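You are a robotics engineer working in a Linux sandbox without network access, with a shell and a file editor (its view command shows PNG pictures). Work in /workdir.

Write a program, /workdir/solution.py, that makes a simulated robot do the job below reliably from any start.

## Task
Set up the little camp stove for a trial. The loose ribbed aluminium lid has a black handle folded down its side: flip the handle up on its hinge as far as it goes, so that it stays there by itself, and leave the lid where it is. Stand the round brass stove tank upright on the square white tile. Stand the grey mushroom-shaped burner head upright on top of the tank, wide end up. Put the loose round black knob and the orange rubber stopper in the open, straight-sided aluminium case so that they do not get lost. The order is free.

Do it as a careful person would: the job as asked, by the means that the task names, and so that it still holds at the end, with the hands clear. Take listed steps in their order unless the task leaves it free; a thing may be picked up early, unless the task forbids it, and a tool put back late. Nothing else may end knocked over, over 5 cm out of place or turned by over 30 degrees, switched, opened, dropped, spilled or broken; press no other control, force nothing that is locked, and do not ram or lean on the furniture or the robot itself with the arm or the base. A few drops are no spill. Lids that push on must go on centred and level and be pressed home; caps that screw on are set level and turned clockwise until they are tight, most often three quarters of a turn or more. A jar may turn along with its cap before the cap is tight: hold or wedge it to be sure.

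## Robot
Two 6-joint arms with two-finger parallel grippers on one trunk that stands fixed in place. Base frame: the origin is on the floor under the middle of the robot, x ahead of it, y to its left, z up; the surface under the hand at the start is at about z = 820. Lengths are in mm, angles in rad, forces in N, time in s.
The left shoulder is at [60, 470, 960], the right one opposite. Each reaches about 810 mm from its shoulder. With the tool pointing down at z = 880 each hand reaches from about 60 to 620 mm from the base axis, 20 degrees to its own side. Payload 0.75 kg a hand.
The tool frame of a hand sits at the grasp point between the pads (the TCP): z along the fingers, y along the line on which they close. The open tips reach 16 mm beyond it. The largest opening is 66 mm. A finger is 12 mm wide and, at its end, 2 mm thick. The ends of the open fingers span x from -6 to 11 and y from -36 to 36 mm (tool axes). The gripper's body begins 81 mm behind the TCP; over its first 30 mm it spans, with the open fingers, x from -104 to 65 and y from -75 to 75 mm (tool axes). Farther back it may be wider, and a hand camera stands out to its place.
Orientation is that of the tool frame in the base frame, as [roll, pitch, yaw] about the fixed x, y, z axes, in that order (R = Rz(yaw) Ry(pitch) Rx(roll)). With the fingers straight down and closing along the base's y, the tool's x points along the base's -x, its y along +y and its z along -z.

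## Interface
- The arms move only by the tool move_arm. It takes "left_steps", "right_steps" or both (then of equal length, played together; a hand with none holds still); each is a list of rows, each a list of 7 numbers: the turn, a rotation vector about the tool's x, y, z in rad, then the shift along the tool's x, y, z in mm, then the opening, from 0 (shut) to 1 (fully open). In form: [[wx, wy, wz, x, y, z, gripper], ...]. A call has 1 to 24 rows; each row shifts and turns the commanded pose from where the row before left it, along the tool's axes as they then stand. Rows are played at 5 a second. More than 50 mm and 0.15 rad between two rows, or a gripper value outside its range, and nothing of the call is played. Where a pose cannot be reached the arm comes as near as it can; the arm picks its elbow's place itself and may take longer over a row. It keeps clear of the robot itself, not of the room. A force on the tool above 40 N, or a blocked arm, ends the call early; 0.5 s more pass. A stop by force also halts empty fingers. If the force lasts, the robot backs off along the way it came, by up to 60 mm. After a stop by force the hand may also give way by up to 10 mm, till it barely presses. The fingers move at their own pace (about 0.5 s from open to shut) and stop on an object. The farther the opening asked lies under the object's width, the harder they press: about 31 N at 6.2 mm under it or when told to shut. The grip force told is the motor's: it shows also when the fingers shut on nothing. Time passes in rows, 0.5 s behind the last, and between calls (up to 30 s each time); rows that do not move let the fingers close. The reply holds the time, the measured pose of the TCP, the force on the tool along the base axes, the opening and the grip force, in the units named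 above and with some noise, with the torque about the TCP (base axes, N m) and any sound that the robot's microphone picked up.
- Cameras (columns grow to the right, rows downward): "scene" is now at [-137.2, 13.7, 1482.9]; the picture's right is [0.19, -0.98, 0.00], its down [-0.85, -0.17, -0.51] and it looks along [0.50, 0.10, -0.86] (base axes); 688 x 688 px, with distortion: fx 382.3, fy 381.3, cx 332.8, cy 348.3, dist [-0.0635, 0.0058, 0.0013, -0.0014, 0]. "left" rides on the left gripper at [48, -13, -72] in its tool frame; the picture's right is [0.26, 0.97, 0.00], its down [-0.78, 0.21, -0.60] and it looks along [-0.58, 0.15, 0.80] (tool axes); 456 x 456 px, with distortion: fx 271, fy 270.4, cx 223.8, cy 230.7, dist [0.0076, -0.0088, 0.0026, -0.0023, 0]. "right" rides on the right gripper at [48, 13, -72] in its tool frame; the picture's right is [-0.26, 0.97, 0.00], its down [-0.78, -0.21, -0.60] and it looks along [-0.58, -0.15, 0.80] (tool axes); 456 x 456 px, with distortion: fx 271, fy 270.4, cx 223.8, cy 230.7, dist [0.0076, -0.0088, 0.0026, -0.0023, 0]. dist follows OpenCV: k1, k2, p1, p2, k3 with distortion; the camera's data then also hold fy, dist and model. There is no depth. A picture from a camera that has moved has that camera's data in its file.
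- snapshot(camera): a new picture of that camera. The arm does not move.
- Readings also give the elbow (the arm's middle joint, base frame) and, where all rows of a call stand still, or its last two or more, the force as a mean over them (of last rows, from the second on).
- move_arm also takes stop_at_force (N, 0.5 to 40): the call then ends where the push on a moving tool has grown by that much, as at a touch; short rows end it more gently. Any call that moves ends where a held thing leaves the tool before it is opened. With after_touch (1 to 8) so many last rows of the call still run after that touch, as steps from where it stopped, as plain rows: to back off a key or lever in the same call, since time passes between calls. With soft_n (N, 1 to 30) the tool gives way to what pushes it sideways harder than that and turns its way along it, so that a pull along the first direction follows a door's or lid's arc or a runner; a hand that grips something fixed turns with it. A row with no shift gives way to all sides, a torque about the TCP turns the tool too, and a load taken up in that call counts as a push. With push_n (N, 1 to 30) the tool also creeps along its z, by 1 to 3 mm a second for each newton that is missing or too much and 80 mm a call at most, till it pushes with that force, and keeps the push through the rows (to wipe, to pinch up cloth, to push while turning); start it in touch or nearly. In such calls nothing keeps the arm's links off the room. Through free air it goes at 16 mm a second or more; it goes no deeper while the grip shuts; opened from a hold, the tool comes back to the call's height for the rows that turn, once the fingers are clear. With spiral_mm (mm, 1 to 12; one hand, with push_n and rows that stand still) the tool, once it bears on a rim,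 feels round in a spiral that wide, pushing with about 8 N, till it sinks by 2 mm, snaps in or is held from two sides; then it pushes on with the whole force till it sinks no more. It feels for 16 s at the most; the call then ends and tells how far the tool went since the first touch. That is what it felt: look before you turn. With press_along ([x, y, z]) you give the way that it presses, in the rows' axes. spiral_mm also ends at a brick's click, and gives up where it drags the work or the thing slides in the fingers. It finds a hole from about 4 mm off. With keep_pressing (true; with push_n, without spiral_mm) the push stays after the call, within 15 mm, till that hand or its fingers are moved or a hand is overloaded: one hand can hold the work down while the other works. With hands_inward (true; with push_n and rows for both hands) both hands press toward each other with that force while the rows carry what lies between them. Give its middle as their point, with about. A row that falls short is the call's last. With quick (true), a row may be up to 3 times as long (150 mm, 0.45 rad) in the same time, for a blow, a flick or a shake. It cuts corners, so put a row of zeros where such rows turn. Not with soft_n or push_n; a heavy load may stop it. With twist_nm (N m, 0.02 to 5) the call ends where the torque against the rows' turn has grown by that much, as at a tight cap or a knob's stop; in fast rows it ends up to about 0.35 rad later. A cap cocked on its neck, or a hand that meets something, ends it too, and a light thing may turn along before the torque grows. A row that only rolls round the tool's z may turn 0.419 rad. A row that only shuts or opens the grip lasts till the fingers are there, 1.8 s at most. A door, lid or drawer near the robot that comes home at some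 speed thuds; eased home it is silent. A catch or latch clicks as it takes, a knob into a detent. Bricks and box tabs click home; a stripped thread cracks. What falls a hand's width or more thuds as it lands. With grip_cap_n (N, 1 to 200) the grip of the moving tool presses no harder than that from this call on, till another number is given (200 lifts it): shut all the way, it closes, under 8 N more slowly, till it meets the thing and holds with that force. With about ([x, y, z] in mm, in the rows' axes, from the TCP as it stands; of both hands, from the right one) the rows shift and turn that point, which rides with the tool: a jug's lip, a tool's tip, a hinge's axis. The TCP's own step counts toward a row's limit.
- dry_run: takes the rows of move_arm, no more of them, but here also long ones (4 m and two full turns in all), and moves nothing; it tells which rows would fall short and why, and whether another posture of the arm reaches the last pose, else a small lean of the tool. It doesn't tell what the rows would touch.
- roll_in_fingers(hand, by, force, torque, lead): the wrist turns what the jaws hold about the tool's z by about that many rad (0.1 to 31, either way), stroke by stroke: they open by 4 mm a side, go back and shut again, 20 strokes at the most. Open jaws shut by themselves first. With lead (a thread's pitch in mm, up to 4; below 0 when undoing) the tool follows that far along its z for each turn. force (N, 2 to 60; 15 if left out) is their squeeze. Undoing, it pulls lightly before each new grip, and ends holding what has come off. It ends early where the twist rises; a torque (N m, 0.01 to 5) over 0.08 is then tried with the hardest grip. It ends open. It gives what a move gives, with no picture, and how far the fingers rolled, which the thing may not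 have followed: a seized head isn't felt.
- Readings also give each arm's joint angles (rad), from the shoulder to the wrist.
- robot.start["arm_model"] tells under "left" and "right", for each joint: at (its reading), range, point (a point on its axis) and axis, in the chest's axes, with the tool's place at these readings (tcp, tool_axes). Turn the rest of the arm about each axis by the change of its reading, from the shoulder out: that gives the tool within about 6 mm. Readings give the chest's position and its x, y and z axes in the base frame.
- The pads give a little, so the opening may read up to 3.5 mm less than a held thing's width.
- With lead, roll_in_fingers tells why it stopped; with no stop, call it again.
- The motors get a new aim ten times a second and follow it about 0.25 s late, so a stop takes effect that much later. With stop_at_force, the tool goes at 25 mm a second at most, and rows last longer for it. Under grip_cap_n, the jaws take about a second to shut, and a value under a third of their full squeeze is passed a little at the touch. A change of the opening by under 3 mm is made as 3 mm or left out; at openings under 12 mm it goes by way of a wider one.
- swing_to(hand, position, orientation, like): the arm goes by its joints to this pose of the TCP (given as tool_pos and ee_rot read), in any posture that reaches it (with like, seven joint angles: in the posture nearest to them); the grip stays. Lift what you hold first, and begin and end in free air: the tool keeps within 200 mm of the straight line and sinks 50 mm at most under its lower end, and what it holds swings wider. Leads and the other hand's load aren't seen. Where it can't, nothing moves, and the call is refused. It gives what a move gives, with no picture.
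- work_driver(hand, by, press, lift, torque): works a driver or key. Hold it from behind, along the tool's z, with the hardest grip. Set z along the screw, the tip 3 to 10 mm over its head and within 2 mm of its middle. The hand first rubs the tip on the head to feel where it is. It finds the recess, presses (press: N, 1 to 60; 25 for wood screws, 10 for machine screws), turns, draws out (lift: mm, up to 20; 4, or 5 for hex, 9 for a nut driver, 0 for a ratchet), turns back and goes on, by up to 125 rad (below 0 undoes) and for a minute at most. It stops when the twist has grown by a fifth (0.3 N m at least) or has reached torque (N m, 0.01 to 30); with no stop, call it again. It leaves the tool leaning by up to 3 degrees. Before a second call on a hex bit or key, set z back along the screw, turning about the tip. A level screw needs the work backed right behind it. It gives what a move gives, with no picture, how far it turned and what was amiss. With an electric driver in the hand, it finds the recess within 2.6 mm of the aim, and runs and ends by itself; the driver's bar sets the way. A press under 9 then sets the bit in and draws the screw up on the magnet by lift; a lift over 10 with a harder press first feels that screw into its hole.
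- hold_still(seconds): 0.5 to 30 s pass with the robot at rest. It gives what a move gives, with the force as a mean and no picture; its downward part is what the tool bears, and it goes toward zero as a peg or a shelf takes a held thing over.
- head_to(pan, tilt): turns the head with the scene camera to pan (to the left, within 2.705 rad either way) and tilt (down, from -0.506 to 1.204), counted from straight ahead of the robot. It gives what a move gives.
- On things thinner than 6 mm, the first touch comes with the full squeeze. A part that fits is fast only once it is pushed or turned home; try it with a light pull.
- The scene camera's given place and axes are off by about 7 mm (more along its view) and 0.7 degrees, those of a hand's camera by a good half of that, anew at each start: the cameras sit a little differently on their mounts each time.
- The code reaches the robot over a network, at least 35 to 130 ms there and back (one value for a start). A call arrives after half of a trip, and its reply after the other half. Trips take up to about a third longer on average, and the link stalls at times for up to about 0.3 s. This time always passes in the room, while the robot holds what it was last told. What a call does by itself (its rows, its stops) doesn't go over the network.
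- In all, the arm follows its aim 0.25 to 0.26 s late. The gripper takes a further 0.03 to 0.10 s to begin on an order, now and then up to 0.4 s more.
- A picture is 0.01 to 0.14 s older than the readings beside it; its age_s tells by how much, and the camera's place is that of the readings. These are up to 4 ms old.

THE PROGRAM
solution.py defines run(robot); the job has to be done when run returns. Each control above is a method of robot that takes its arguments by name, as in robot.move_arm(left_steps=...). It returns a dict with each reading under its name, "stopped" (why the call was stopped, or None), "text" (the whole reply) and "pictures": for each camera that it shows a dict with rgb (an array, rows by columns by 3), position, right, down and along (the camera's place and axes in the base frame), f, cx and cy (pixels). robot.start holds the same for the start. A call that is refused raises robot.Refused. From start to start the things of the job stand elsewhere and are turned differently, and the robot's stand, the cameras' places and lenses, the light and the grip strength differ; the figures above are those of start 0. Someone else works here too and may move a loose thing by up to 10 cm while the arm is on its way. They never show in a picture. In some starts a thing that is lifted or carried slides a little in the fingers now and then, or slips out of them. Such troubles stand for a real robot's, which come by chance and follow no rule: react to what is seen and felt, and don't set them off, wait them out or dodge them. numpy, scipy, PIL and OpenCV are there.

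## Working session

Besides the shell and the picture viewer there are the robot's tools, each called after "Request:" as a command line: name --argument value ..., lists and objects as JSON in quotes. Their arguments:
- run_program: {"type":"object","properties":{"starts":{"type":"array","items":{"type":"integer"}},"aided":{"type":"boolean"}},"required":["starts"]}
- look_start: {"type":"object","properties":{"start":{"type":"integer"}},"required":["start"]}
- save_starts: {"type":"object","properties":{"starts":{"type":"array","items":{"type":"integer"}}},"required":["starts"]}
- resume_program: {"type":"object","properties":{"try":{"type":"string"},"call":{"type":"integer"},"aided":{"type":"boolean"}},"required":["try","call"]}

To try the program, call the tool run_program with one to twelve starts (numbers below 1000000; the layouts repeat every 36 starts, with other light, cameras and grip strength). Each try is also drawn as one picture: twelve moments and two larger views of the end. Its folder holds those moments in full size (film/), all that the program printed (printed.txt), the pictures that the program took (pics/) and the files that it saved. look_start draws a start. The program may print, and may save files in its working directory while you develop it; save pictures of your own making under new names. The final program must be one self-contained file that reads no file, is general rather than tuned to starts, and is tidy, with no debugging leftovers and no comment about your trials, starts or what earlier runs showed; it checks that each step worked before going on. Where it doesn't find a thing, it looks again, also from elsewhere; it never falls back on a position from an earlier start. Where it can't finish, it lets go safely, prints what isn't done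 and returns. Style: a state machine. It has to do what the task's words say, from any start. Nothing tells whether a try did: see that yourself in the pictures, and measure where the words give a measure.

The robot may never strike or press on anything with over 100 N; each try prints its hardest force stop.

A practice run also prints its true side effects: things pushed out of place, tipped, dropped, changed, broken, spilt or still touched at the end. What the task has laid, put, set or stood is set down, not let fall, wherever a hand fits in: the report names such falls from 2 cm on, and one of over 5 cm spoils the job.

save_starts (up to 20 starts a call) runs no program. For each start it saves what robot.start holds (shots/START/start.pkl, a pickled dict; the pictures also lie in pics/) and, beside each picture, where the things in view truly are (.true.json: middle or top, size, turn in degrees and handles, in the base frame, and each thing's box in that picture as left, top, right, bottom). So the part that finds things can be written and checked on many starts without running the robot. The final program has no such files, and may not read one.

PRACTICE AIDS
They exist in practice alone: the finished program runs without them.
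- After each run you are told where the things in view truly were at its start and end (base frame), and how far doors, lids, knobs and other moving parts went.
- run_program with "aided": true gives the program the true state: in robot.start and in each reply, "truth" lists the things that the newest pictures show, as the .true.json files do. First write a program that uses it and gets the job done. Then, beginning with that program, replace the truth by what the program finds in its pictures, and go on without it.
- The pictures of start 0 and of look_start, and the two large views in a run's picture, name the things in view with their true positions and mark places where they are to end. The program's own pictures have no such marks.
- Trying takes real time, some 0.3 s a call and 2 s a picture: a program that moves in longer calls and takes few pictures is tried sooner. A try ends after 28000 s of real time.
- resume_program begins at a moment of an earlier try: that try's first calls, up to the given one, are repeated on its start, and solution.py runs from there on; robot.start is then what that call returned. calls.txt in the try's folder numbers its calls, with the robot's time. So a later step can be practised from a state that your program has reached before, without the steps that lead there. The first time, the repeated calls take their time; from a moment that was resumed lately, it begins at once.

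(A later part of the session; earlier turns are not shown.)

```bash
cd /workdir && for s in 1089 1090; do grep "TRUE\|SWING\|PRESS\|strap" runs/020_start$s/log.txt | cut -c1-140; done
```

```text
    strap True open 0.4 yaw -168.1 true -0.0 -167.3 [390.0, -200.0, 849.0]
    strap True open 0.0 yaw -168.9 true -0.0 -167.3 [390.0, -200.0, 849.0]
    strap True open 0.0 yaw -168.0 true -0.0 -167.3 [390.0, -200.0, 849.0]
    strap True open 0.0 yaw -167.8 true -0.0 -167.3 [390.0, -200.0, 849.0]
#12 t=35.9 cpu=18 SWING lid
      TRUE 15 follow -0.0 [338.0, -212.0, 860.0] [390.0, -200.0, 849.0] [0.22, -0.98, 0.0]
      TRUE 18 follow -0.0 [338.0, -212.0, 860.0] [390.0, -200.0, 849.0] [0.22, -0.98, 0.0]
      TRUE 21 follow -0.0 [338.0, -212.0, 860.0] [390.0, -200.0, 849.0] [0.22, -0.98, 0.0]
      TRUE 24 open 0 0.2 [338.0, -210.0, 860.0] [390.0, -198.0, 849.0] [0.22, -0.98, 0.0]
      TRUE 27 swing part 14.0 [327.0, -211.0, 860.0] [387.0, -196.0, 849.0] [0.23, -0.97, 0.0]
      TRUE 30 swing part 31.1 [322.0, -211.0, 863.0] [392.0, -194.0, 852.0] [0.24, -0.97, 0.0]
      TRUE 33 swing part 46.1 [314.0, -207.0, 861.0] [391.0, -187.0, 853.0] [0.25, -0.97, 0.0]
      TRUE 36 follow 44.7 [312.0, -208.0, 857.0] [389.0, -188.0, 851.0] [0.25, -0.97, 0.01]
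      TRUE 39 open 7 45.9 [312.0, -208.0, 852.0] [389.0, -187.0, 849.0] [0.26, -0.96, 0.0]
      TRUE 42 open 13 45.9 [312.0, -208.0, 852.0] [389.0, -187.0, 849.0] [0.26, -0.96, 0.0]
      TRUE 45 open 24 45.9 [312.0, -208.0, 852.0] [389.0, -187.0, 849.0] [0.26, -0.96, 0.0]
      TRUE 48 follow 45.9 [312.0, -208.0, 852.0] [389.0, -187.0, 849.0] [0.26, -0.96, 0.0]
      TRUE 51 follow 45.9 [312.0, -208.0, 852.0] [389.0, -187.0, 849.0] [0.26, -0.96, 0.0]
    strap False open 41.8 yaw -167.8 true 45.9 -164.8 [389.0, -187.0, 849.0]
    strap True open 45.5 yaw -163.9 true 45.9 -164.8 [389.0, -187.0, 849.0]
    strap True open 45.5 yaw -163.9 true 45.9 -164.8 [389.0, -187.0, 849.0]
    strap False open 45.5 yaw -163.9 true 45.9 -164.8 [389.0, -187.0, 849.0]
#60 t=84.5 cpu=29 SWING lid
      TRUE 63 follow 45.9 [312.0, -208.0, 852.0] [389.0, -187.0, 849.0] [0.26, -0.96, 0.0]
      TRUE 66 open 0 46.0 [312.0, -208.0, 852.0] [389.0, -186.0, 850.0] [0.27, -0.96, 0.01]
      TRUE 69 swing part 62.0 [309.0, -207.0, 850.0] [392.0, -182.0, 851.0] [0.29, -0.96, 0.01]
      TRUE 72 swing part 74.2 [304.0, -208.0, 845.0] [391.0, -182.0, 852.0] [0.29, -0.96, 0.01]
      TRUE 75 swing part 88.0 [302.0, -209.0, 836.0] [391.0, -182.0, 851.0] [0.29, -0.96, 0.02]
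      TRUE 78 follow 88.2 [301.0, -207.0, 836.0] [391.0, -180.0, 851.0] [0.28, -0.96, 0.01]
      TRUE 81 open 7 90.0 [304.0, -205.0, 828.0] [393.0, -179.0, 849.0] [0.28, -0.96, 0.0]
      TRUE 84 open 13 90.0 [304.0, -205.0, 828.0] [393.0, -179.0, 849.0] [0.28, -0.96, 0.0]
      TRUE 87 open 24 90.0 [304.0, -205.0, 828.0] [393.0, -179.0, 849.0] [0.28, -0.96, 0.0]
      TRUE 90 follow 90.0 [304.0, -205.0, 828.0] [393.0, -179.0, 849.0] [0.28, -0.96, 0.0]
      TRUE 93 follow 90.0 [304.0, -205.0, 828.0] [393.0, -179.0, 849.0] [0.28, -0.96, 0.0]
    strap True open 88.8 yaw -163.4 true 90.0 -163.7 [393.0, -179.0, 849.0]
    strap True open 90.4 yaw -160.9 true 90.0 -163.7 [393.0, -179.0, 849.0]
    strap True open 90.4 yaw -163.2 true 90.0 -163.7 [393.0, -179.0, 849.0]
    strap True open 90.4 yaw -163.2 true 90.0 -163.7 [393.0, -179.0, 849.0]
#102 t=127.4 cpu=38 PRESS lid
      TRUE 105 open 0 90.0 [304.0, -205.0, 828.0] [393.0, -179.0, 849.0] [0.28, -0.96, 0.0]
      TRUE 108 follow 90.0 [304.0, -205.0, 826.0] [392.0, -179.0, 852.0] [0.28, -0.96, 0.0]
      TRUE 111 follow 90.0 [303.0, -205.0, 826.0] [390.0, -178.0, 854.0] [0.28, -0.96, 0.05]
      TRUE 114 follow 90.0 [303.0, -205.0, 828.0] [393.0, -180.0, 849.0] [0.27, -0.96, 0.0]
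      TRUE 117 follow 90.0 [303.0, -205.0, 828.0] [393.0, -180.0, 849.0] [0.27, -0.96, 0.0]
    strap True open 89.6 yaw -163.6 true 90.0 -164.3 [393.0, -180.0, 849.0]
    strap True open 0.6 yaw -168.3 true -0.0 -167.3 [390.0, -150.0, 849.0]
    strap True open 0.0 yaw -167.5 true -0.0 -167.3 [390.0, -150.0, 849.0]
    strap True open 0.0 yaw -167.4 true -0.0 -167.3 [390.0, -150.0, 849.0]
    strap True open 0.0 yaw -167.5 true -0.0 -167.3 [390.0, -150.0, 849.0]
#14 t=35.8 cpu=13 SWING lid
      TRUE 17 follow -0.0 [338.0, -161.0, 860.0] [390.0, -150.0, 849.0] [0.22, -0.98, 0.0]
      TRUE 20 follow -0.0 [338.0, -161.0, 860.0] [390.0, -150.0, 849.0] [0.22, -0.98, 0.0]
      TRUE 23 follow -0.0 [338.0, -161.0, 860.0] [390.0, -150.0, 849.0] [0.22, -0.98, 0.0]
      TRUE 26 open 0 -0.0 [337.0, -159.0, 860.0] [389.0, -148.0, 849.0] [0.21, -0.98, 0.0]
      TRUE 29 swing part 12.9 [330.0, -161.0, 860.0] [389.0, -148.0, 849.0] [0.22, -0.97, 0.0]
      TRUE 32 swing part 28.7 [320.0, -162.0, 861.0] [389.0, -145.0, 851.0] [0.23, -0.97, 0.0]
      TRUE 35 swing part 42.4 [311.0, -161.0, 857.0] [387.0, -142.0, 850.0] [0.24, -0.97, 0.0]
      TRUE 38 follow 42.9 [312.0, -160.0, 857.0] [388.0, -142.0, 850.0] [0.23, -0.97, 0.0]
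      TRUE 41 open 7 44.0 [313.0, -160.0, 853.0] [390.0, -141.0, 849.0] [0.23, -0.97, 0.0]
      TRUE 44 open 13 44.0 [313.0, -160.0, 853.0] [390.0, -141.0, 849.0] [0.23, -0.97, 0.0]
      TRUE 47 open 24 44.0 [313.0, -160.0, 853.0] [390.0, -141.0, 849.0] [0.23, -0.97, 0.0]
      TRUE 50 follow 44.0 [313.0, -160.0, 853.0] [390.0, -141.0, 849.0] [0.23, -0.97, 0.0]
      TRUE 53 follow 44.0 [313.0, -160.0, 853.0] [390.0, -141.0, 849.0] [0.23, -0.97, 0.0]
    strap False open 41.8 yaw -167.5 true 44.0 -166.7 [390.0, -141.0, 849.0]
    strap True open 44.2 yaw -164.8 true 44.0 -166.7 [390.0, -141.0, 849.0]
    strap True open 44.2 yaw -165.9 true 44.0 -166.7 [390.0, -141.0, 849.0]
    strap False open 44.2 yaw -165.8 true 44.0 -166.7 [390.0, -141.0, 849.0]
#65 t=94.6 cpu=30 SWING lid
      TRUE 68 follow 44.0 [313.0, -160.0, 853.0] [390.0, -141.0, 849.0] [0.23, -0.97, 0.0]
      TRUE 71 follow 44.0 [313.0, -160.0, 853.0] [390.0, -141.0, 849.0] [0.23, -0.97, 0.0]
      TRUE 74 follow 44.0 [313.0, -160.0, 853.0] [390.0, -141.0, 849.0] [0.23, -0.97, 0.0]
      TRUE 77 open 0 44.1 [313.0, -159.0, 853.0] [390.0, -140.0, 850.0] [0.25, -0.97, 0.02]
      TRUE 80 swing part 57.0 [309.0, -159.0, 852.0] [391.0, -138.0, 851.0] [0.25, -0.97, 0.02]
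      TRUE 83 swing part 68.6 [303.0, -159.0, 847.0] [389.0, -137.0, 851.0] [0.25, -0.97, 0.02]
      TRUE 86 swing part 85.5 [300.0, -160.0, 839.0] [390.0, -136.0, 852.0] [0.25, -0.97, 0.01]
      TRUE 89 follow 85.8 [300.0, -157.0, 838.0] [391.0, -134.0, 852.0] [0.25, -0.97, 0.0]
      TRUE 92 open 7 88.8 [303.0, -156.0, 829.0] [393.0, -133.0, 849.0] [0.25, -0.97, 0.0]
      TRUE 95 open 13 88.8 [303.0, -156.0, 829.0] [393.0, -133.0, 849.0] [0.25, -0.97, 0.0]
      TRUE 98 open 24 88.8 [303.0, -156.0, 829.0] [393.0, -133.0, 849.0] [0.25, -0.97, 0.0]
      TRUE 101 follow 88.8 [303.0, -156.0, 829.0] [393.0, -133.0, 849.0] [0.25, -0.97, 0.0]
      TRUE 104 follow 88.8 [303.0, -156.0, 829.0] [393.0, -133.0, 849.0] [0.25, -0.97, 0.0]
    strap True open 89.6 yaw -164.6 true 88.8 -165.5 [393.0, -133.0, 849.0]
    strap True open 91.8 yaw -161.9 true 88.8 -165.5 [393.0, -133.0, 849.0]
    strap True open 91.8 yaw -164.7 true 88.8 -165.5 [393.0, -133.0, 849.0]
    strap True open 91.8 yaw -164.6 true 88.8 -165.5 [393.0, -133.0, 849.0]
#114 t=151.4 cpu=47 PRESS lid
      TRUE 117 open 0 88.8 [303.0, -156.0, 829.0] [393.0, -133.0, 849.0] [0.25, -0.97, 0.0]
      TRUE 120 follow 90.0 [303.0, -156.0, 828.0] [393.0, -133.0, 850.0] [0.25, -0.97, 0.0]
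      TRUE 123 follow 90.0 [303.0, -159.0, 828.0] [392.0, -132.0, 849.0] [0.29, -0.96, 0.0]
      TRUE 126 follow 90.0 [303.0, -159.0, 828.0] [392.0, -132.0, 849.0] [0.3, -0.95, 0.0]
      TRUE 129 follow 90.0 [303.0, -159.0, 828.0] [392.0, -132.0, 849.0] [0.3, -0.95, 0.0]
    strap True open 90.0 yaw -162.0 true 90.0 -162.5 [392.0, -132.0, 849.0]
```

```bash
cd /workdir && ls && cat build.py && wc -l src/*.py && cat src/f_job.py
```

```text
build.py
dev
pics
runs
shots
solution.py
src
src_v1
src_v2
src_v3
start0
tmp
import glob,sys,re
src=''.join(open(f).read() for f in sorted(glob.glob('/workdir/src/*.py')))
if 'final' not in sys.argv:
    states=re.findall(r'^    def (\w+)\(self\):',src[src.index('# ---- states'):],re.M)
    states=[x for x in states if not x.endswith('_pose') and not x.startswith('look')]
    src+=open('/workdir/dev/devtail.py').read().replace('STATES_',repr(states))
    for extra in sys.argv[1:]: src+=open(extra).read()
open('/workdir/solution.py','w').write(src); compile(src,'solution.py','exec'); print(src.count('\n'),'lines')
  373 src/a_shapes.py
  182 src/b_picture.py
  261 src/c_arm.py
  249 src/d_world.py
  241 src/e_plans.py
  386 src/f_job.py
 1692 total
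# ---------------------------------------------------------------- the job

class Job:
    """The state machine: each state does one step, checks it, and returns the next state."""
    MOST_STEPS = 400
    MOST_TROUBLES = 20
    MOST_TRIES = 8  # at any one thing

    def __init__(self, robot):
        self.robot, self.world = robot, World(robot)
        self.things, self.planner = self.world.things, Planner(self.world)
        self.arm = self.thing = self.plan = self.settings = None
        self.stance = UP  # the thing's own direction that pointed up before it was taken
        self.steps = self.troubles = self.setbacks = 0
        self.tries, self.searches = Counter(), Counter()
        self.strap_seen = self.pressed = self.handle_open = False

    def run(self):
        state = self.begin
        while state and self.steps < 2 * self.MOST_STEPS:
            self.steps += 1
            try:
                state = state()
            except (Trouble, self.robot.Refused) as trouble:
                print(f"{state.__name__}: {trouble}")
                self.troubles += 1
                state = self.recover
        for name in self.undone():
            print(f"not done: the {name} is not seen in its place ({GOALS[name]})")
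        if not self.handle_open:
            print("not done: the lid's handle is not seen at its stop")

    # ---- helpers

    def look(self, *needed):
        """Looks with the working hand, which must see these things."""
        picture = self.world.look(self.arm.side)
        for thing in needed:
            if thing not in self.world.seen:
                raise Trouble(f"the {thing.name} is not seen")
        return picture

    def travel(self, arm, goal, within=4.0):
        pace = 18 if arm.held else 32
        *corners, goal = self.planner.way(arm, goal)
        for corner in corners:
            if norm(corner.p - arm.hand.p) > 5 and norm(corner.p - goal.p) > 5:
                arm.go(corner, pace, within=8, tries=2)
        if arm.go(goal, pace, within) > 30:
            raise Trouble("the hand does not get there")

    def back_off(self, first, then):
        """Draws the hand back along its fingers, slowly at first."""
        back = -self.arm.hand.R[:, 2]
        self.arm.go(self.arm.hand.shifted(back * first), 8, tries=1)
        self.arm.go(self.arm.hand.shifted(back * then), 20, tries=1)

    def park(self, arm):
        place = np.array([240, np.sign(arm.shoulder[1]) * 430, TABLE + 240])
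        if norm(arm.hand.p - place) > 60:
            self.arm, arm.opening = arm, WIDEST
            self.travel(arm, Pose(place, hand_axes(arm.radial(place))), within=20)

    def work_with(self, arm, opening):
        self.park(self.planner.other(arm))
        self.arm, arm.opening = arm, opening

    def take_view(self, view):
        self.work_with(view.arm, WIDEST)
        self.travel(view.arm, view.pose, within=8)
        return self.look()

    def measure_strap(self, picture):
        """The handle counts as open once it has been pressed home and is then seen to be there."""
        lid, searches = self.things["lid"], [(0.12, 0.2, 0.31), (0.25, 2, 0.37), (np.pi, 2, 0.43)]
        self.strap_seen = lid in self.world.seen and self.world.find_strap(picture, searches)
        self.handle_open = self.strap_seen and self.pressed and lid.shape.opened > Lid.STOP - 0.06
        return self.strap_seen

    def home_in(self, target, back, within, look):
        """Brings the hand to target() shifted by back, looking anew till it is there."""
        for _ in range(4):
            before = self.arm.reachable(target().shifted(back))
            if self.arm.go(before, 10, within) > 8:
                raise Trouble("the hand is held up")
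            look()
            after = self.arm.reachable(target().shifted(back))
            if norm(after.p - before.p) > 15:
                raise Trouble("something has moved")
            miss = after.p - self.arm.hand.p
            if norm(np.cross(miss, unit(back))) < 1.5 * within and norm(miss) < 4:
                return

    def placed(self, name):
        thing, goal = self.things[name], self.things[GOALS[name]]
        if thing.missing or thing.holder or not goal.pose:
            return False
        if goal.name == "case":
            return thing.inside(goal)
        return thing.upright and thing.rests_on(goal) and thing.apart(goal) < {"tank": 12, "head": 4}[name]

    def undone(self):
        return [name for name in GOALS if not self.placed(name)]

    def grasp_pose(self):
        return Pose(*grasp_poses(self.thing, *self.plan.angles))

    def place_pose(self):
        return Pose(*place_poses(self.plan, self.thing, self.thing.grip, self.settings))

    def pinch_pose(self):
        return pinch_pose(self.thing, *self.plan.angles)

    # ---- states: looking and choosing

    def begin(self):
        for camera in ("scene", "left", "right"):
            self.world.look(camera, self.robot.start["pictures"][camera])
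        return self.survey

    def survey(self):
        for arm in self.world.arms.values():
            self.park(arm)
        picture = self.world.look("scene")
        if not self.handle_open:
            self.measure_strap(picture)
        if self.planner.front == np.inf and self.world.resting:
            self.planner.front = min(thing.pose.p[0] for thing in self.world.resting)
        return self.choose

    def choose(self):
        if self.troubles >= self.MOST_TROUBLES or self.steps >= self.MOST_STEPS:
            return self.finish
        for self.thing in self.things.values():
            if self.thing.missing and self.searches[self.thing] < 2:
                return self.search
        undone = self.undone()
        moves = [(name, GOALS[name]) for name in undone if GOALS[name] not in undone]
        if "tank" in undone and not self.things["tank"].missing and not self.tries["clear"]:
            moves.append(("head", None))
        for name, goal in moves:
            self.thing, goal = self.things[name], self.things.get(goal)
            if self.thing.missing or goal and goal.missing or self.tries[name] >= self.MOST_TRIES:
                continue
            self.plan = self.planner.move(self.thing, goal)
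            if self.plan:
                self.tries[name if goal else "clear"] += 1
                return self.approach
        self.thing = self.things["lid"]
        if self.handle_open or self.thing.missing or self.tries["lid"] >= self.MOST_TRIES:
            return self.finish
        return self.view_handle

    def finish(self):
        for arm in self.world.arms.values():
            self.park(arm)

    def search(self):
        """Looks for a missing thing with the hands: where it was, in the case, and all over."""
        thing = self.thing
        self.searches[thing] += 1
        points = [other.pose.p for other in (thing, self.things["case"]) if other.pose]
        for number, point in enumerate([*points, *grid([330, 480], [300, 100, -100, -280], [TABLE])]):
            view = self.planner.view(np.r_[point[:2], TABLE], 260, 0.1 if number < len(points) else 0.45)
            if view:
                self.take_view(view)
            if not thing.missing:
                self.searches[thing] = 0
                return self.choose
            thing.dropped = True
        return self.survey

    # ---- states: moving a thing

    def approach(self):
        arm, thing, planned = self.plan.arm, self.thing, self.grasp_pose()
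        self.work_with(arm, Planner.opening(thing))
        back, self.stance, self.setbacks = -planned.R[:, 2], thing.pose.R[2], 0
        clear = (thing.top - planned.out(TIP)[2]) / back[2]
        self.travel(arm, planned.shifted(back * (clear + 75)))
        self.look_at_thing()
        if norm(self.grasp_pose().p - planned.p) > 15:
            raise Trouble(f"the {thing.name} has moved")
        if thing.lying:
            self.plan.angles[0] += wrapped(2 * (bearing(thing.pose.R[:, 2]) - self.plan.angles[0])) / 2
        self.home_in(self.grasp_pose, back * (clear + 30), 2.5, self.look_at_thing)
        within = 0.7 if arm.opening < thing.hold.width + 10 else 1.3
        self.home_in(self.grasp_pose, back * min(clear + 6, 34), within, self.look_at_thing)
        return self.grasp

    def look_at_thing(self):
        self.look(self.thing)
        if norm(self.thing.pose.R[2] - self.stance) > 0.3:
            raise Trouble(f"the {self.thing.name} does not lie as it seemed to")

    def grasp(self):
        arm, thing = self.arm, self.thing
        if arm.go(self.grasp_pose(), 8, within=1.3, tries=4) > 4.5:
            raise Trouble(f"the fingers do not get round the {thing.name}")
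        arm.open_to(0)
        if not arm.grips(thing):
            raise Trouble(f"the fingers have not closed on the {thing.name}")
        thing.grip = arm.hand.inverse() @ thing.pose
        thing.grip.p[1] = 0
        arm.held, thing.holder = thing, arm
        arm.go(arm.hand.shifted(UP * 15), 8)
        self.look(thing)
        return self.carry

    def carry(self):
        arm, thing, goal = self.arm, self.thing, self.plan.goal
        cost, self.settings = self.planner.place(self.plan, thing, thing.grip)
        if cost > 1.5 * Planner.LIMIT:
            raise Trouble(f"there is no way to set the {thing.name} down there")
        planned = self.place_pose()
        back = -planned.R[:, 2] * 90 if self.planner.in_case(goal) else UP * 30
        self.travel(arm, planned.shifted(back))
        self.look_at_load()
        if norm(self.place_pose().p - planned.p) > 15:
            raise Trouble("something has moved")
        return self.set_down

    def look_at_load(self):
        """Sees the held thing and its goal. Deep in the case, the case may be out of view."""
        goal, case = self.plan.goal, self.things["case"]
        if not goal:
            self.look()
        elif not self.planner.in_case(goal):
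            self.look(self.thing, goal)
        elif self.arm.hand.p[2] > case.top + 15:
            self.look(self.thing, case)
        else:
            self.look(self.thing)

    def set_down(self):
        arm, thing, goal = self.arm, self.thing, self.plan.goal
        if self.planner.in_case(goal):
            self.settings = self.planner.place(self.plan, thing, thing.grip)[1]
            for height in (65, 30, 12):
                self.home_in(self.place_pose, -self.place_pose().R[:, 2] * height, 1.0 + height / 60, self.look_at_load)
            miss = arm.go(self.place_pose(), 5, within=1.2)
        else:
            self.home_in(self.place_pose, UP * 8, 0.7 if goal and goal.name == "tank" else 2.0, self.look_at_load)
            miss = arm.go(self.place_pose().shifted(-UP), 5, within=1.5)
        thing.pose = arm.hand @ thing.grip
        if miss > 6 and not (self.planner.in_case(goal) and thing.base < goal.floor + 15):
            raise Trouble(f"the {thing.name} does not come down to its place")
        return self.release

    def release(self):
        arm, thing, goal = self.arm, self.thing, self.plan.goal
        gap = max(arm.gap, thing.hold.width - 1.5)
        arm.ease()
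        thing.pose = arm.hand @ thing.grip
        arm.held = thing.holder = None
        self.world.put(thing, thing.settled(goal.floor if goal else TABLE), 4)
        thing.missing = True
        if self.planner.in_case(goal):
            self.world.loosen(self.things["case"], 2)
            self.open_in_case(gap)
        else:
            arm.open_to(gap + 14)
        self.back_off(30, 55)
        arm.open_to(WIDEST)
        self.look()
        return self.survey

    def open_in_case(self, gap):
        """Opens as far as the case's wall allows, a little higher up if the fingers bear on it."""
        arm = self.arm
        for _ in range(4):
            arm.open_to(gap + Planner.RELEASE)
            free = arm.gap > arm.opening - 1
            if not free:
                arm.open_to(0)
            arm.go(arm.hand.shifted(-arm.hand.R[:, 2] * (7 if free else 4)), 5, within=2, tries=2)
            if free:
                break
        arm.open_to(gap + Planner.RELEASE + 3.5)

    # ---- states: the handle

    def view_handle(self):
        """Measures the strap's angle from the side, unless it is still folded, and plans a stroke."""
        lid, shape = self.thing, self.thing.shape
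        self.tries["lid"] += 1
        if self.tries["lid"] == 1 and self.strap_seen and shape.opened < 0.1:
            shape.opened = 0.0
        else:
            for offsets in ([-0.3, 0, 0.3], [0.6], [-0.6], [np.pi / 2]):
                middle = (lid.pose @ shape.hinge(shape.opened)).out(shape.HOOK * 0.6)
                view = self.planner.view(middle, 175, 0.85, bearing(lid.pose.R[:, 1]) + grid([0, np.pi], offsets).sum(1))
                if view and self.measure_strap(self.take_view(view)):
                    break
            else:
                raise Trouble("the handle is not seen")
        self.plan = None if self.handle_open else self.planner.stroke()
        return self.reach_handle if self.plan else self.survey

    def look_at_strap(self):
        self.world.find_strap(self.look(self.thing), [(0.15, 0, 0.3)])

    def reach_handle(self):
        arm, planned = self.plan.arm, self.pinch_pose()
        back, self.pressed = -planned.R[:, 2], False
        self.work_with(arm, 40)
        self.travel(arm, planned.shifted(back * 60))
        self.look_at_strap()
        if norm(self.pinch_pose().p - planned.p) > 20:
            raise Trouble("the lid has moved")
        arm.opening = 24
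        self.home_in(self.pinch_pose, back * (16 if self.plan.swing else 24), 1.3, self.look_at_strap)
        return self.swing if self.plan.swing else self.press

    def swing(self):
        """Pinches the hook, turns it about the hinge, lets the lid settle, and lets go by degrees."""
        arm, lid = self.arm, self.thing
        if arm.go(self.pinch_pose(), 6, within=1.5) > 5:
            raise Trouble("the fingers do not get round the handle")
        arm.open_to(0)
        if not 1 < arm.gap < 14:
            raise Trouble("the fingers have not closed on the handle")
        path = swung(lid, arm.hand, self.plan.swing, 2 + int(self.plan.swing / 0.05))
        self.world.loosen(lid, 6)
        arm.follow(path[1:])
        if arm.gap < 1:
            raise Trouble("the handle has slipped from the fingers")
        lid.shape.opened = min(lid.shape.opened + self.plan.swing, Lid.STOP)
        arm.go(path[-1].shifted(-UP * 3), 3, tries=1)
        for opening in (7, 13, 24):
            arm.open_to(opening)
        self.back_off(20, 25)
        return self.survey

    def press(self):
        """Presses the hook's end down with the shut fingers, a little beyond the stop."""
        arm, lid, axes = self.arm, self.thing, self.pinch_pose().R
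        end = (lid.pose @ lid.shape.hinge(Lid.STOP)).out(Lid.END)
        arm.open_to(0)
        self.world.loosen(lid, 2)
        self.pressed = arm.go(Pose(end - UP * 4 - axes @ TIP, axes), 3, within=1.5, tries=2) < 5
        self.back_off(12, 30)
        return self.survey

    # ---- state: after any trouble

    def recover(self):
        """With a thing still in the hand, tries again, then sets it down on the bench instead.
        Else lets go, draws the hand back and starts from a fresh look."""
        arm = self.arm
        if not arm:
            return self.survey
        arm.read(self.robot.hold_still(seconds=0.5))
        thing, self.setbacks = arm.held, self.setbacks + 1
        if thing and arm.grips(thing):
            if self.setbacks > 4:
                return self.lower
            self.back_off(10, 50 if arm.hand.p[2] < TABLE + 110 else 0)
            self.look()
            self.world.look("scene")
            if self.setbacks > 2 or self.plan.goal and self.plan.goal.missing:
                self.plan = self.plan._replace(goal=None, up=self.stance)
            return self.carry
        if thing:
            arm.held = thing.holder = None
            thing.missing = thing.dropped = True
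        if arm.gap > max(arm.opening, 0) + 1:
            arm.open_to(arm.gap + 6)
        if arm.hand.p[2] < TABLE + 130:
            self.back_off(25, 45)
        return self.survey

    def lower(self):
        """The last resort: lowers the held thing till it touches, to let it go there."""
        arm, thing = self.arm, self.thing
        thing.pose = arm.hand @ thing.grip
        self.plan = self.plan._replace(goal=None)
        try:
            arm.follow(arm.line(arm.hand, arm.hand.shifted(UP * (TABLE - thing.base)), 6), stop_at_force=20)
        except Trouble as trouble:
            print(f"lower: {trouble}")
        return self.release


def run(robot):
    Job(robot).run()
```

```bash
cd /workdir && cat src/a_shapes.py
```

```text
"""Set up the camp stove: tank on the tile, burner head on the tank, knob and stopper in the
case, and the lid's handle flipped over to its stop.

Things are found by fitting their outlines to the pictures. One Kalman filter holds their places
together with the errors of the arms' joints and of the scene camera, so every look tells both
where the things are and where the fingers truly are. A state machine (Job) does the work.
Lengths are in mm, angles in rad.
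"""
from collections import Counter, namedtuple
from functools import cached_property

import cv2
import numpy as np
from scipy.spatial.transform import Rotation

TABLE = 820.0
UP = np.array([0.0, 0.0, 1.0])
DOWN = np.diag([-1.0, 1.0, -1.0])


# ---------------------------------------------------------------- geometry

def turn(vector):
    return Rotation.from_rotvec(vector).as_matrix()


def turn_of(matrix):
    return Rotation.from_matrix(matrix).as_rotvec()


def squared_up(matrix):
    u, _, vt = np.linalg.svd(matrix)
    return u @ vt


def norm(v):
    return np.linalg.norm(v, axis=-1)


def unit(v):
    return v / (norm(v)[..., None] + 1e-9)


def wrapped(angle):
    return (angle + np.pi) % (2 * np.pi) - np.pi


def bearing(v):
    return np.arctan2(v[..., 1], v[..., 0])


def grid(*axes):
    return np.stack(np.meshgrid(*axes, indexing="ij"), -1).reshape(-1, len(axes))


class Pose:
    """A place p with axes R (as columns)."""

    def __init__(self, p, R=np.eye(3)):
        self.p, self.R = np.array(p, float), R

    def __matmul__(self, other):
        return Pose(self.out(other.p), self.R @ other.R)

    def out(self, points):
        return points @ self.R.T + self.p

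    def into(self, points):
        return (points - self.p) @ self.R

    def inverse(self):
        return Pose(-self.p @ self.R, self.R.T)

    def shifted(self, by):
        return Pose(self.p + by, self.R)

    def nudged(self, six):
        """Shifted by six[:3] and turned about its own place by six[3:]."""
        return Pose(self.p + six[:3], turn(six[3:]) @ self.R)


def nudge_rows(points, gains, pivot):
    """How measures with these gains at these points change as a pose at the pivot is nudged."""
    return np.c_[gains, np.cross(points - pivot, gains)]


def hand_axes(yaw, lean=0.0, side=0.0):
    """Fingers down, leaning along the yaw's direction and to its side; takes arrays as well."""
    yaw, lean, side = np.broadcast_arrays(yaw, lean, side)
    return turn(yaw[..., None] * UP) @ turn(np.stack([side, -lean, 0 * yaw], -1)) @ DOWN


def hand_yaw(axes):
    m = axes @ DOWN
    return np.arctan2(m[..., 1, 0] - m[..., 0, 1], m[..., 0, 0] + m[..., 1, 1])


def hand_angles(axes):
    """The inverse of hand_axes."""
    yaw = hand_yaw(axes)
    side, back, _ = turn_of(turn(-yaw * UP) @ axes @ DOWN)
    return np.array([yaw, -back, side])


def carried(points, places, axes):
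    """The points of a body at each of many poses."""
    return points @ axes.swapaxes(-1, -2) + places[..., None, :]


def over(value, limit):
    return np.maximum(value - limit, 0)


def minimise(cost, low, high, count=300, rounds=10):
    """An evolutionary search in a box; cost takes many samples at once. Returns (cost, sample)."""
    random = np.random.default_rng(0)
    low, high = np.array(low, float), np.array(high, float)
    samples = random.uniform(low, high, (4 * count, len(low)))
    costs = np.concatenate([cost(part) for part in np.split(samples, 4)])
    for jitter in 0.05 * 0.7 ** np.arange(rounds):
        best = np.argsort(costs)[:count // 10]
        a, b, c = samples[random.choice(best, (3, count))]
        fresh = a + random.uniform(0, 0.8, (count, 1)) * (b - c)
        fresh = np.clip(fresh + jitter * (high - low) * random.normal(size=a.shape), low, high)
        samples, costs = np.r_[samples[best], fresh], np.r_[costs[best], cost(fresh)]
    return costs.min(), samples[costs.argmin()]


# ---------------------------------------------------------------- shapes

class Turned:
    """A round body, given by its profile of (radius, height) points and by how far the real one
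    strays from that. The origin is its middle."""

    def __init__(self, profile, rough=0.2):
        profile, self.rough = np.array(profile, float), rough
        self.radius, self.height = profile.max(0)
        self.profile = profile - [0, self.height / 2]
        self.steps = np.diff(self.profile, axis=0)
        slopes = np.unwrap(np.arctan2(-self.steps[:, 0], self.steps[:, 1]))
        bends = np.append(np.diff(slopes), 0.0)
        samples, self.creases = [], []
        for start, step, slope, bend in zip(self.profile, self.steps, slopes, bends):
            for t in np.linspace(0, 1, 2 + int(norm(step) / 1.5)):
                samples.append([*(start + t * step), slope, t < 1 or bend > -0.3])
            if abs(bend) > 0.6:
                self.creases.append((*(start + step), slope, slope + bend))
        self.samples = np.array(samples)
        self.normals = np.c_[np.cos(slopes), np.sin(slopes)]
        self.around = np.linspace(0, 2 * np.pi, int(np.clip(3 * self.radius, 48, 120)) + 1)
        sides = self.samples[abs(np.cos(self.samples[:, 2])) > 0.2][:, :2]
        picks = sides[np.linspace(0, len(sides) - 1, 40).astype(int)] * [0.7, 0.9]
        spiral = 2.4 * np.arange(len(picks))
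        self.core = np.c_[picks[:, 0] * np.cos(spiral), picks[:, 0] * np.sin(spiral), picks[:, 1]]

    def contour(self, eye):
        """Points of the silhouette and the creases as seen from the eye, with their normals."""
        angle = self.around
        towards = eye[0] * np.cos(angle) + eye[1] * np.sin(angle)
        r, z, slope, convex = self.samples.T
        facing = (np.cos(slope)[:, None] * (towards - r[:, None])
                  + (np.sin(slope) * (eye[2] - z))[:, None])
        i, j = np.nonzero((facing[:-1] * facing[1:] < 0) & (convex[:-1, None] > 0))
        t = facing[i, j] / (facing[i, j] - facing[i + 1, j])
        between = self.samples[i, :3] + t[:, None] * (self.samples[i + 1, :3] - self.samples[i, :3])
        rings = [np.c_[between, angle[j], towards[j]]]
        for ring_r, ring_z, before, after in self.creases:
            seen = np.ones(len(angle), bool)
            for side in (before, after):
                seen &= np.cos(side) * (towards - ring_r) + np.sin(side) * (eye[2] - ring_z) > 0
            ring = np.tile([ring_r, ring_z, (before + after) / 2], (seen.sum(), 1))
            rings.append(np.c_[ring, angle[seen], towards[seen]])
        rings = np.concatenate(rings)
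        grazing = np.arctan2(rings[:, 0] - rings[:, 4], eye[2] - rings[:, 1])
        rings[:, 2] = grazing + np.pi * (np.cos(grazing - rings[:, 2]) < 0)
        i, j = np.nonzero(facing[:, :-1] * facing[:, 1:] < 0)
        t = facing[i, j] / (facing[i, j] - facing[i, j + 1])
        flanks = np.c_[self.samples[i, :3], angle[j] + t * angle[1]]
        r, z, slope, angle = np.concatenate([rings[:, :4], flanks]).T
        radial = np.c_[np.cos(angle), np.sin(angle)]
        return np.c_[radial * r[:, None], z], np.c_[radial * np.cos(slope)[:, None], np.sin(slope)]

    def off_profile(self, r, z):
        """Distances to each piece of the profile; r and z end in an axis for the pieces."""
        dr, dz = r - self.profile[:-1, 0], z - self.profile[:-1, 1]
        sr, sz = self.steps.T
        t = np.clip((dr * sr + dz * sz) / (sr * sr + sz * sz), 0, 1)
        return np.hypot(dr - t * sr, dz - t * sz)

    def hides(self, points, eye):
        """Whether the body lies between each point and the eye."""
        p, ray = points[:, None], unit(eye - points)[:, None]
        a, b = self.normals.T
        level = (self.normals * self.profile[:-1]).sum(1) - b * p[..., 2]
        rise = b * ray[..., 2]
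        qa = a * a * (ray[..., :2] ** 2).sum(-1) - rise ** 2
        qb = a * a * (ray[..., :2] * p[..., :2]).sum(-1) + level * rise
        qc = a * a * (p[..., :2] ** 2).sum(-1) - level ** 2
        root = np.sqrt(np.maximum(qb * qb - qa * qc, 0))
        hidden = np.zeros(len(points), bool)
        for sign in (-1, 1):
            t = (sign * root - qb) / np.where(abs(qa) < 1e-9, 1e-9, qa)
            hit = p + t[..., None] * ray
            on = self.off_profile(norm(hit[..., :2]), hit[..., 2]) < 0.01
            hidden |= (on & (t > 1.5) & (t < norm(eye - points)[:, None])).any(1)
        return hidden

    def middle_height(self, tilt):
        """How high the middle is when the body rests with its axis tilted so far."""
        return (self.profile @ [abs(np.sin(tilt)), -np.cos(tilt)]).max(0)

    @cached_property
    def skin(self):
        """Points round the wide parts of the body."""
        r, z = self.profile[self.profile[:, 0] > 0.6 * self.radius].T
        angle = np.arange(16)[:, None] * np.pi / 8
        return np.stack([r * np.cos(angle), r * np.sin(angle), z + 0 * angle], -1).reshape(-1, 3)


class Lid(Turned):
    """The lid with its strap handle, which is hinged at the rim on the +x side and whose hooked
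    end lies over the top while it is folded."""
    HINGE = np.array([57.4, 0.0, 4.0])
    HOOK = np.array([-16.4, 0.0, 54.5])  # the middle of the hooked end, from the hinge
    END = np.array([-22.9, 0.0, 55.3])
    HALF_WIDTH, HALF_THICKNESS = 6.0, 1.1
    STOP = np.pi / 2

    def __init__(self, profile):
        super().__init__(profile)
        self.opened = 0.0
        bend = np.linspace(0, np.pi / 2, 7)
        x = np.r_[np.full(14, 58.3), 47.3 + 11 * np.cos(bend), np.linspace(44.5, 34.5, 5)]
        z = np.r_[np.linspace(7, 45, 14), 48.3 + 11 * np.sin(bend), np.full(5, 59.3)]
        spine = np.c_[x, 0 * x, z] - self.HINGE
        along, across = unit(np.gradient(spine, axis=0)), np.array([0.0, 1.0, 0.0])
        tip = spine[-1] + np.linspace(-4, 4, 8)[:, None] * across
        self.strap = np.r_[spine + self.HALF_WIDTH * across, spine - self.HALF_WIDTH * across, tip]
        self.outwards = np.repeat([across, -across, along[-1]], [len(spine), len(spine), len(tip)], 0)
        self.tangents = np.r_[along, along, np.tile(across, (len(tip), 1))]

    def hinge(self, opened):
        """The strap's frame in the lid's."""
        return Pose(self.HINGE - UP * self.height / 2, turn([0, opened, 0]))


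class Tile:
    """A square slab. The origin is its middle."""
    rough = 0.2

    def __init__(self, side, height):
        self.half, self.height, self.radius = side / 2, height, side / np.sqrt(2)
        spread = np.linspace(-0.8, 0.8, 6) * self.half
        self.core = grid(spread, spread, [height / 2])

    def contour(self, eye):
        edge = grid([self.half], np.linspace(-0.94, 0.94, 24) * self.half, [self.height / 2])
        sides = turn(np.outer(np.arange(4) * np.pi / 2, UP))
        points = np.concatenate([edge @ side.T for side in sides])
        return points, unit(np.cross(np.repeat(sides[:, :, 1], len(edge), 0), eye - points))

    def hides(self, points, eye):
        return np.zeros(len(points), bool)

    def middle_height(self, tilt):
        return self.height / 2


Hold = namedtuple("Hold", "height depth width")
Seat = namedtuple("Seat", "radius height")


class Thing:
    """A thing of the job. It rests at a pose, or is held at a pose (grip) in a hand's frame.
    colour: ranges of brightness, redness and yellowness, as log ratios to the bench.
    hold:   at which height of it the pads bear, how far behind their tips, and its width there.
    seat:   where other things can rest on it or in it.
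    yaws, toppled: the turns that look different, and the tilts at which it may lie."""

    def __init__(self, name, shape, colour, hold=None, seat=None, yaws=(0.0,), toppled=()):
        self.name, self.shape, self.colour = name, shape, np.array(colour)
        self.hold, self.seat, self.yaws, self.toppled = hold, seat, yaws, toppled
        self.pose = self.holder = self.grip = None
        self.missing, self.dropped = True, False

    @property
    def tilt(self):
        return np.arccos(np.clip(self.pose.R[2, 2], -1, 1))

    @property
    def upright(self):
        return self.tilt < 0.3

    @property
    def fallen(self):
        """Whether it has to be stood up again; in the case a thing may lie as it likes."""
        return not self.upright and GOALS.get(self.name) != "case"

    @property
    def lying(self):
        return abs(self.pose.R[2, 2]) < 0.85

    @property
    def base(self):
        return self.pose.p[2] - self.shape.middle_height(self.tilt)

    @property
    def top(self):
        return self.pose.p[2] + self.shape.middle_height(np.pi - self.tilt)

    @property
    def floor(self):
        return self.base + self.seat.height

    def resting(self, xy, floor, yaw=0.0, tilt=0.0):
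        place = [xy[0], xy[1], floor + self.shape.middle_height(tilt)]
        return Pose(place, turn(UP * yaw) @ turn([0, tilt, 0]))

    def settled(self, floor):
        """How it comes to rest on a floor when it is let go as it is now."""
        tilt = min((0.0, *self.toppled), key=lambda tilt: abs(tilt - self.tilt))
        return self.resting(self.pose.p, floor, bearing(self.pose.R[:, 2]), tilt)

    def apart(self, other):
        return norm(self.pose.p[:2] - other.pose.p[:2])

    def distance(self, points):
        """Signed distance of each point from the cylinder round the thing."""
        local = self.pose.into(points)
        out = np.hypot(local[..., 0], local[..., 1]) - self.shape.radius
        up = abs(local[..., 2]) - self.shape.height / 2
        return np.where((out > 0) & (up > 0), np.hypot(out, up), np.maximum(out, up))

    def rests_on(self, other):
        return bool(other is not self and other.seat and self.apart(other) < other.seat.radius
                    and abs(self.base - other.floor) < 2)

    def inside(self, other):
        return self.apart(other) < other.seat.radius and self.top < other.top


BORE = 47.5  # the radius within which the fingers move freely in the case
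GOALS = {"tank": "tile", "knob": "case", "stopper": "case", "head": "tank"}


def make_things():
    """The things of the job by name, those that are easiest to tell first."""
    tank = Turned([(0, 0), (29.2, 0), (30.9, 1.5), (30.9, 39), (30.1, 42), (28.6, 44.6),
                   (26.1, 46.9), (18, 51.5), (7, 55.8), (7, 66), (0, 66)])
    head = Turned([(0, 0), (19.8, 0), (19.8, 4), (7.1, 7.2), (7.1, 36), (23.8, 36), (23.9, 46),
                   (16, 48.3), (8, 49.6), (0, 50)])
    knob = Turned([(0, 0), (18.3, 0), (18.4, 8), (17.7, 12), (17.4, 15), (4.5, 18), (0, 18)], 0.7)
    stopper = Turned([(0, 0), (13.4, 0), (11, 25.7), (0, 25.7)])
    case = Turned([(0, 0), (52.2, 0), (52.4, 75), (51.2, 75), (51.2, 1.5), (0, 1.5)])
    lid = Lid([(0, 0), (55.6, 0), (55.6, 3), (54.3, 4), (54.1, 44), (53.9, 48.6), (51.8, 52.8),
               (47.8, 55.3), (43, 56), (0, 56.6)])
    things = [
        Thing("tile", Tile(90, 6), [(0.7, 2), (-0.2, 0.08), (-0.2, 0.08)],
              seat=Seat(45, 6), yaws=np.arange(18) * np.pi / 36),
        Thing("tank", tank, [(-2, 2), (0.08, 0.32), (0.35, 1.2)],
              hold=Hold(27, 6, 61.8), seat=Seat(7, 66), toppled=(1.571, 2.356)),
        Thing("lid", lid, [(-0.3, 1.1), (-0.12, -0.03), (-0.1, -0.01)], seat=Seat(45, 56.3)),
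        Thing("case", case, [(-0.5, 0.9), (-0.12, -0.03), (-0.1, -0.01)], seat=Seat(40, 4)),
        Thing("stopper", stopper, [(-2, 2), (0.38, 0.9), (0.15, 0.6)],
              hold=Hold(15, 4, 24.6), toppled=(1.664, np.pi)),
        Thing("knob", knob, [(-1.6, -0.35), (-0.09, 0.0), (-0.22, -0.07)],
              hold=Hold(12.5, 3, 36.4), seat=Seat(10, 18), toppled=(1.571, np.pi)),
        Thing("head", head, [(-0.9, 0.9), (-0.03, 0.04), (0.045, 0.16)],
              hold=Hold(38, 12, 47.7), toppled=(1.46, np.pi)),
    ]
    return {thing.name: thing for thing in things}
```

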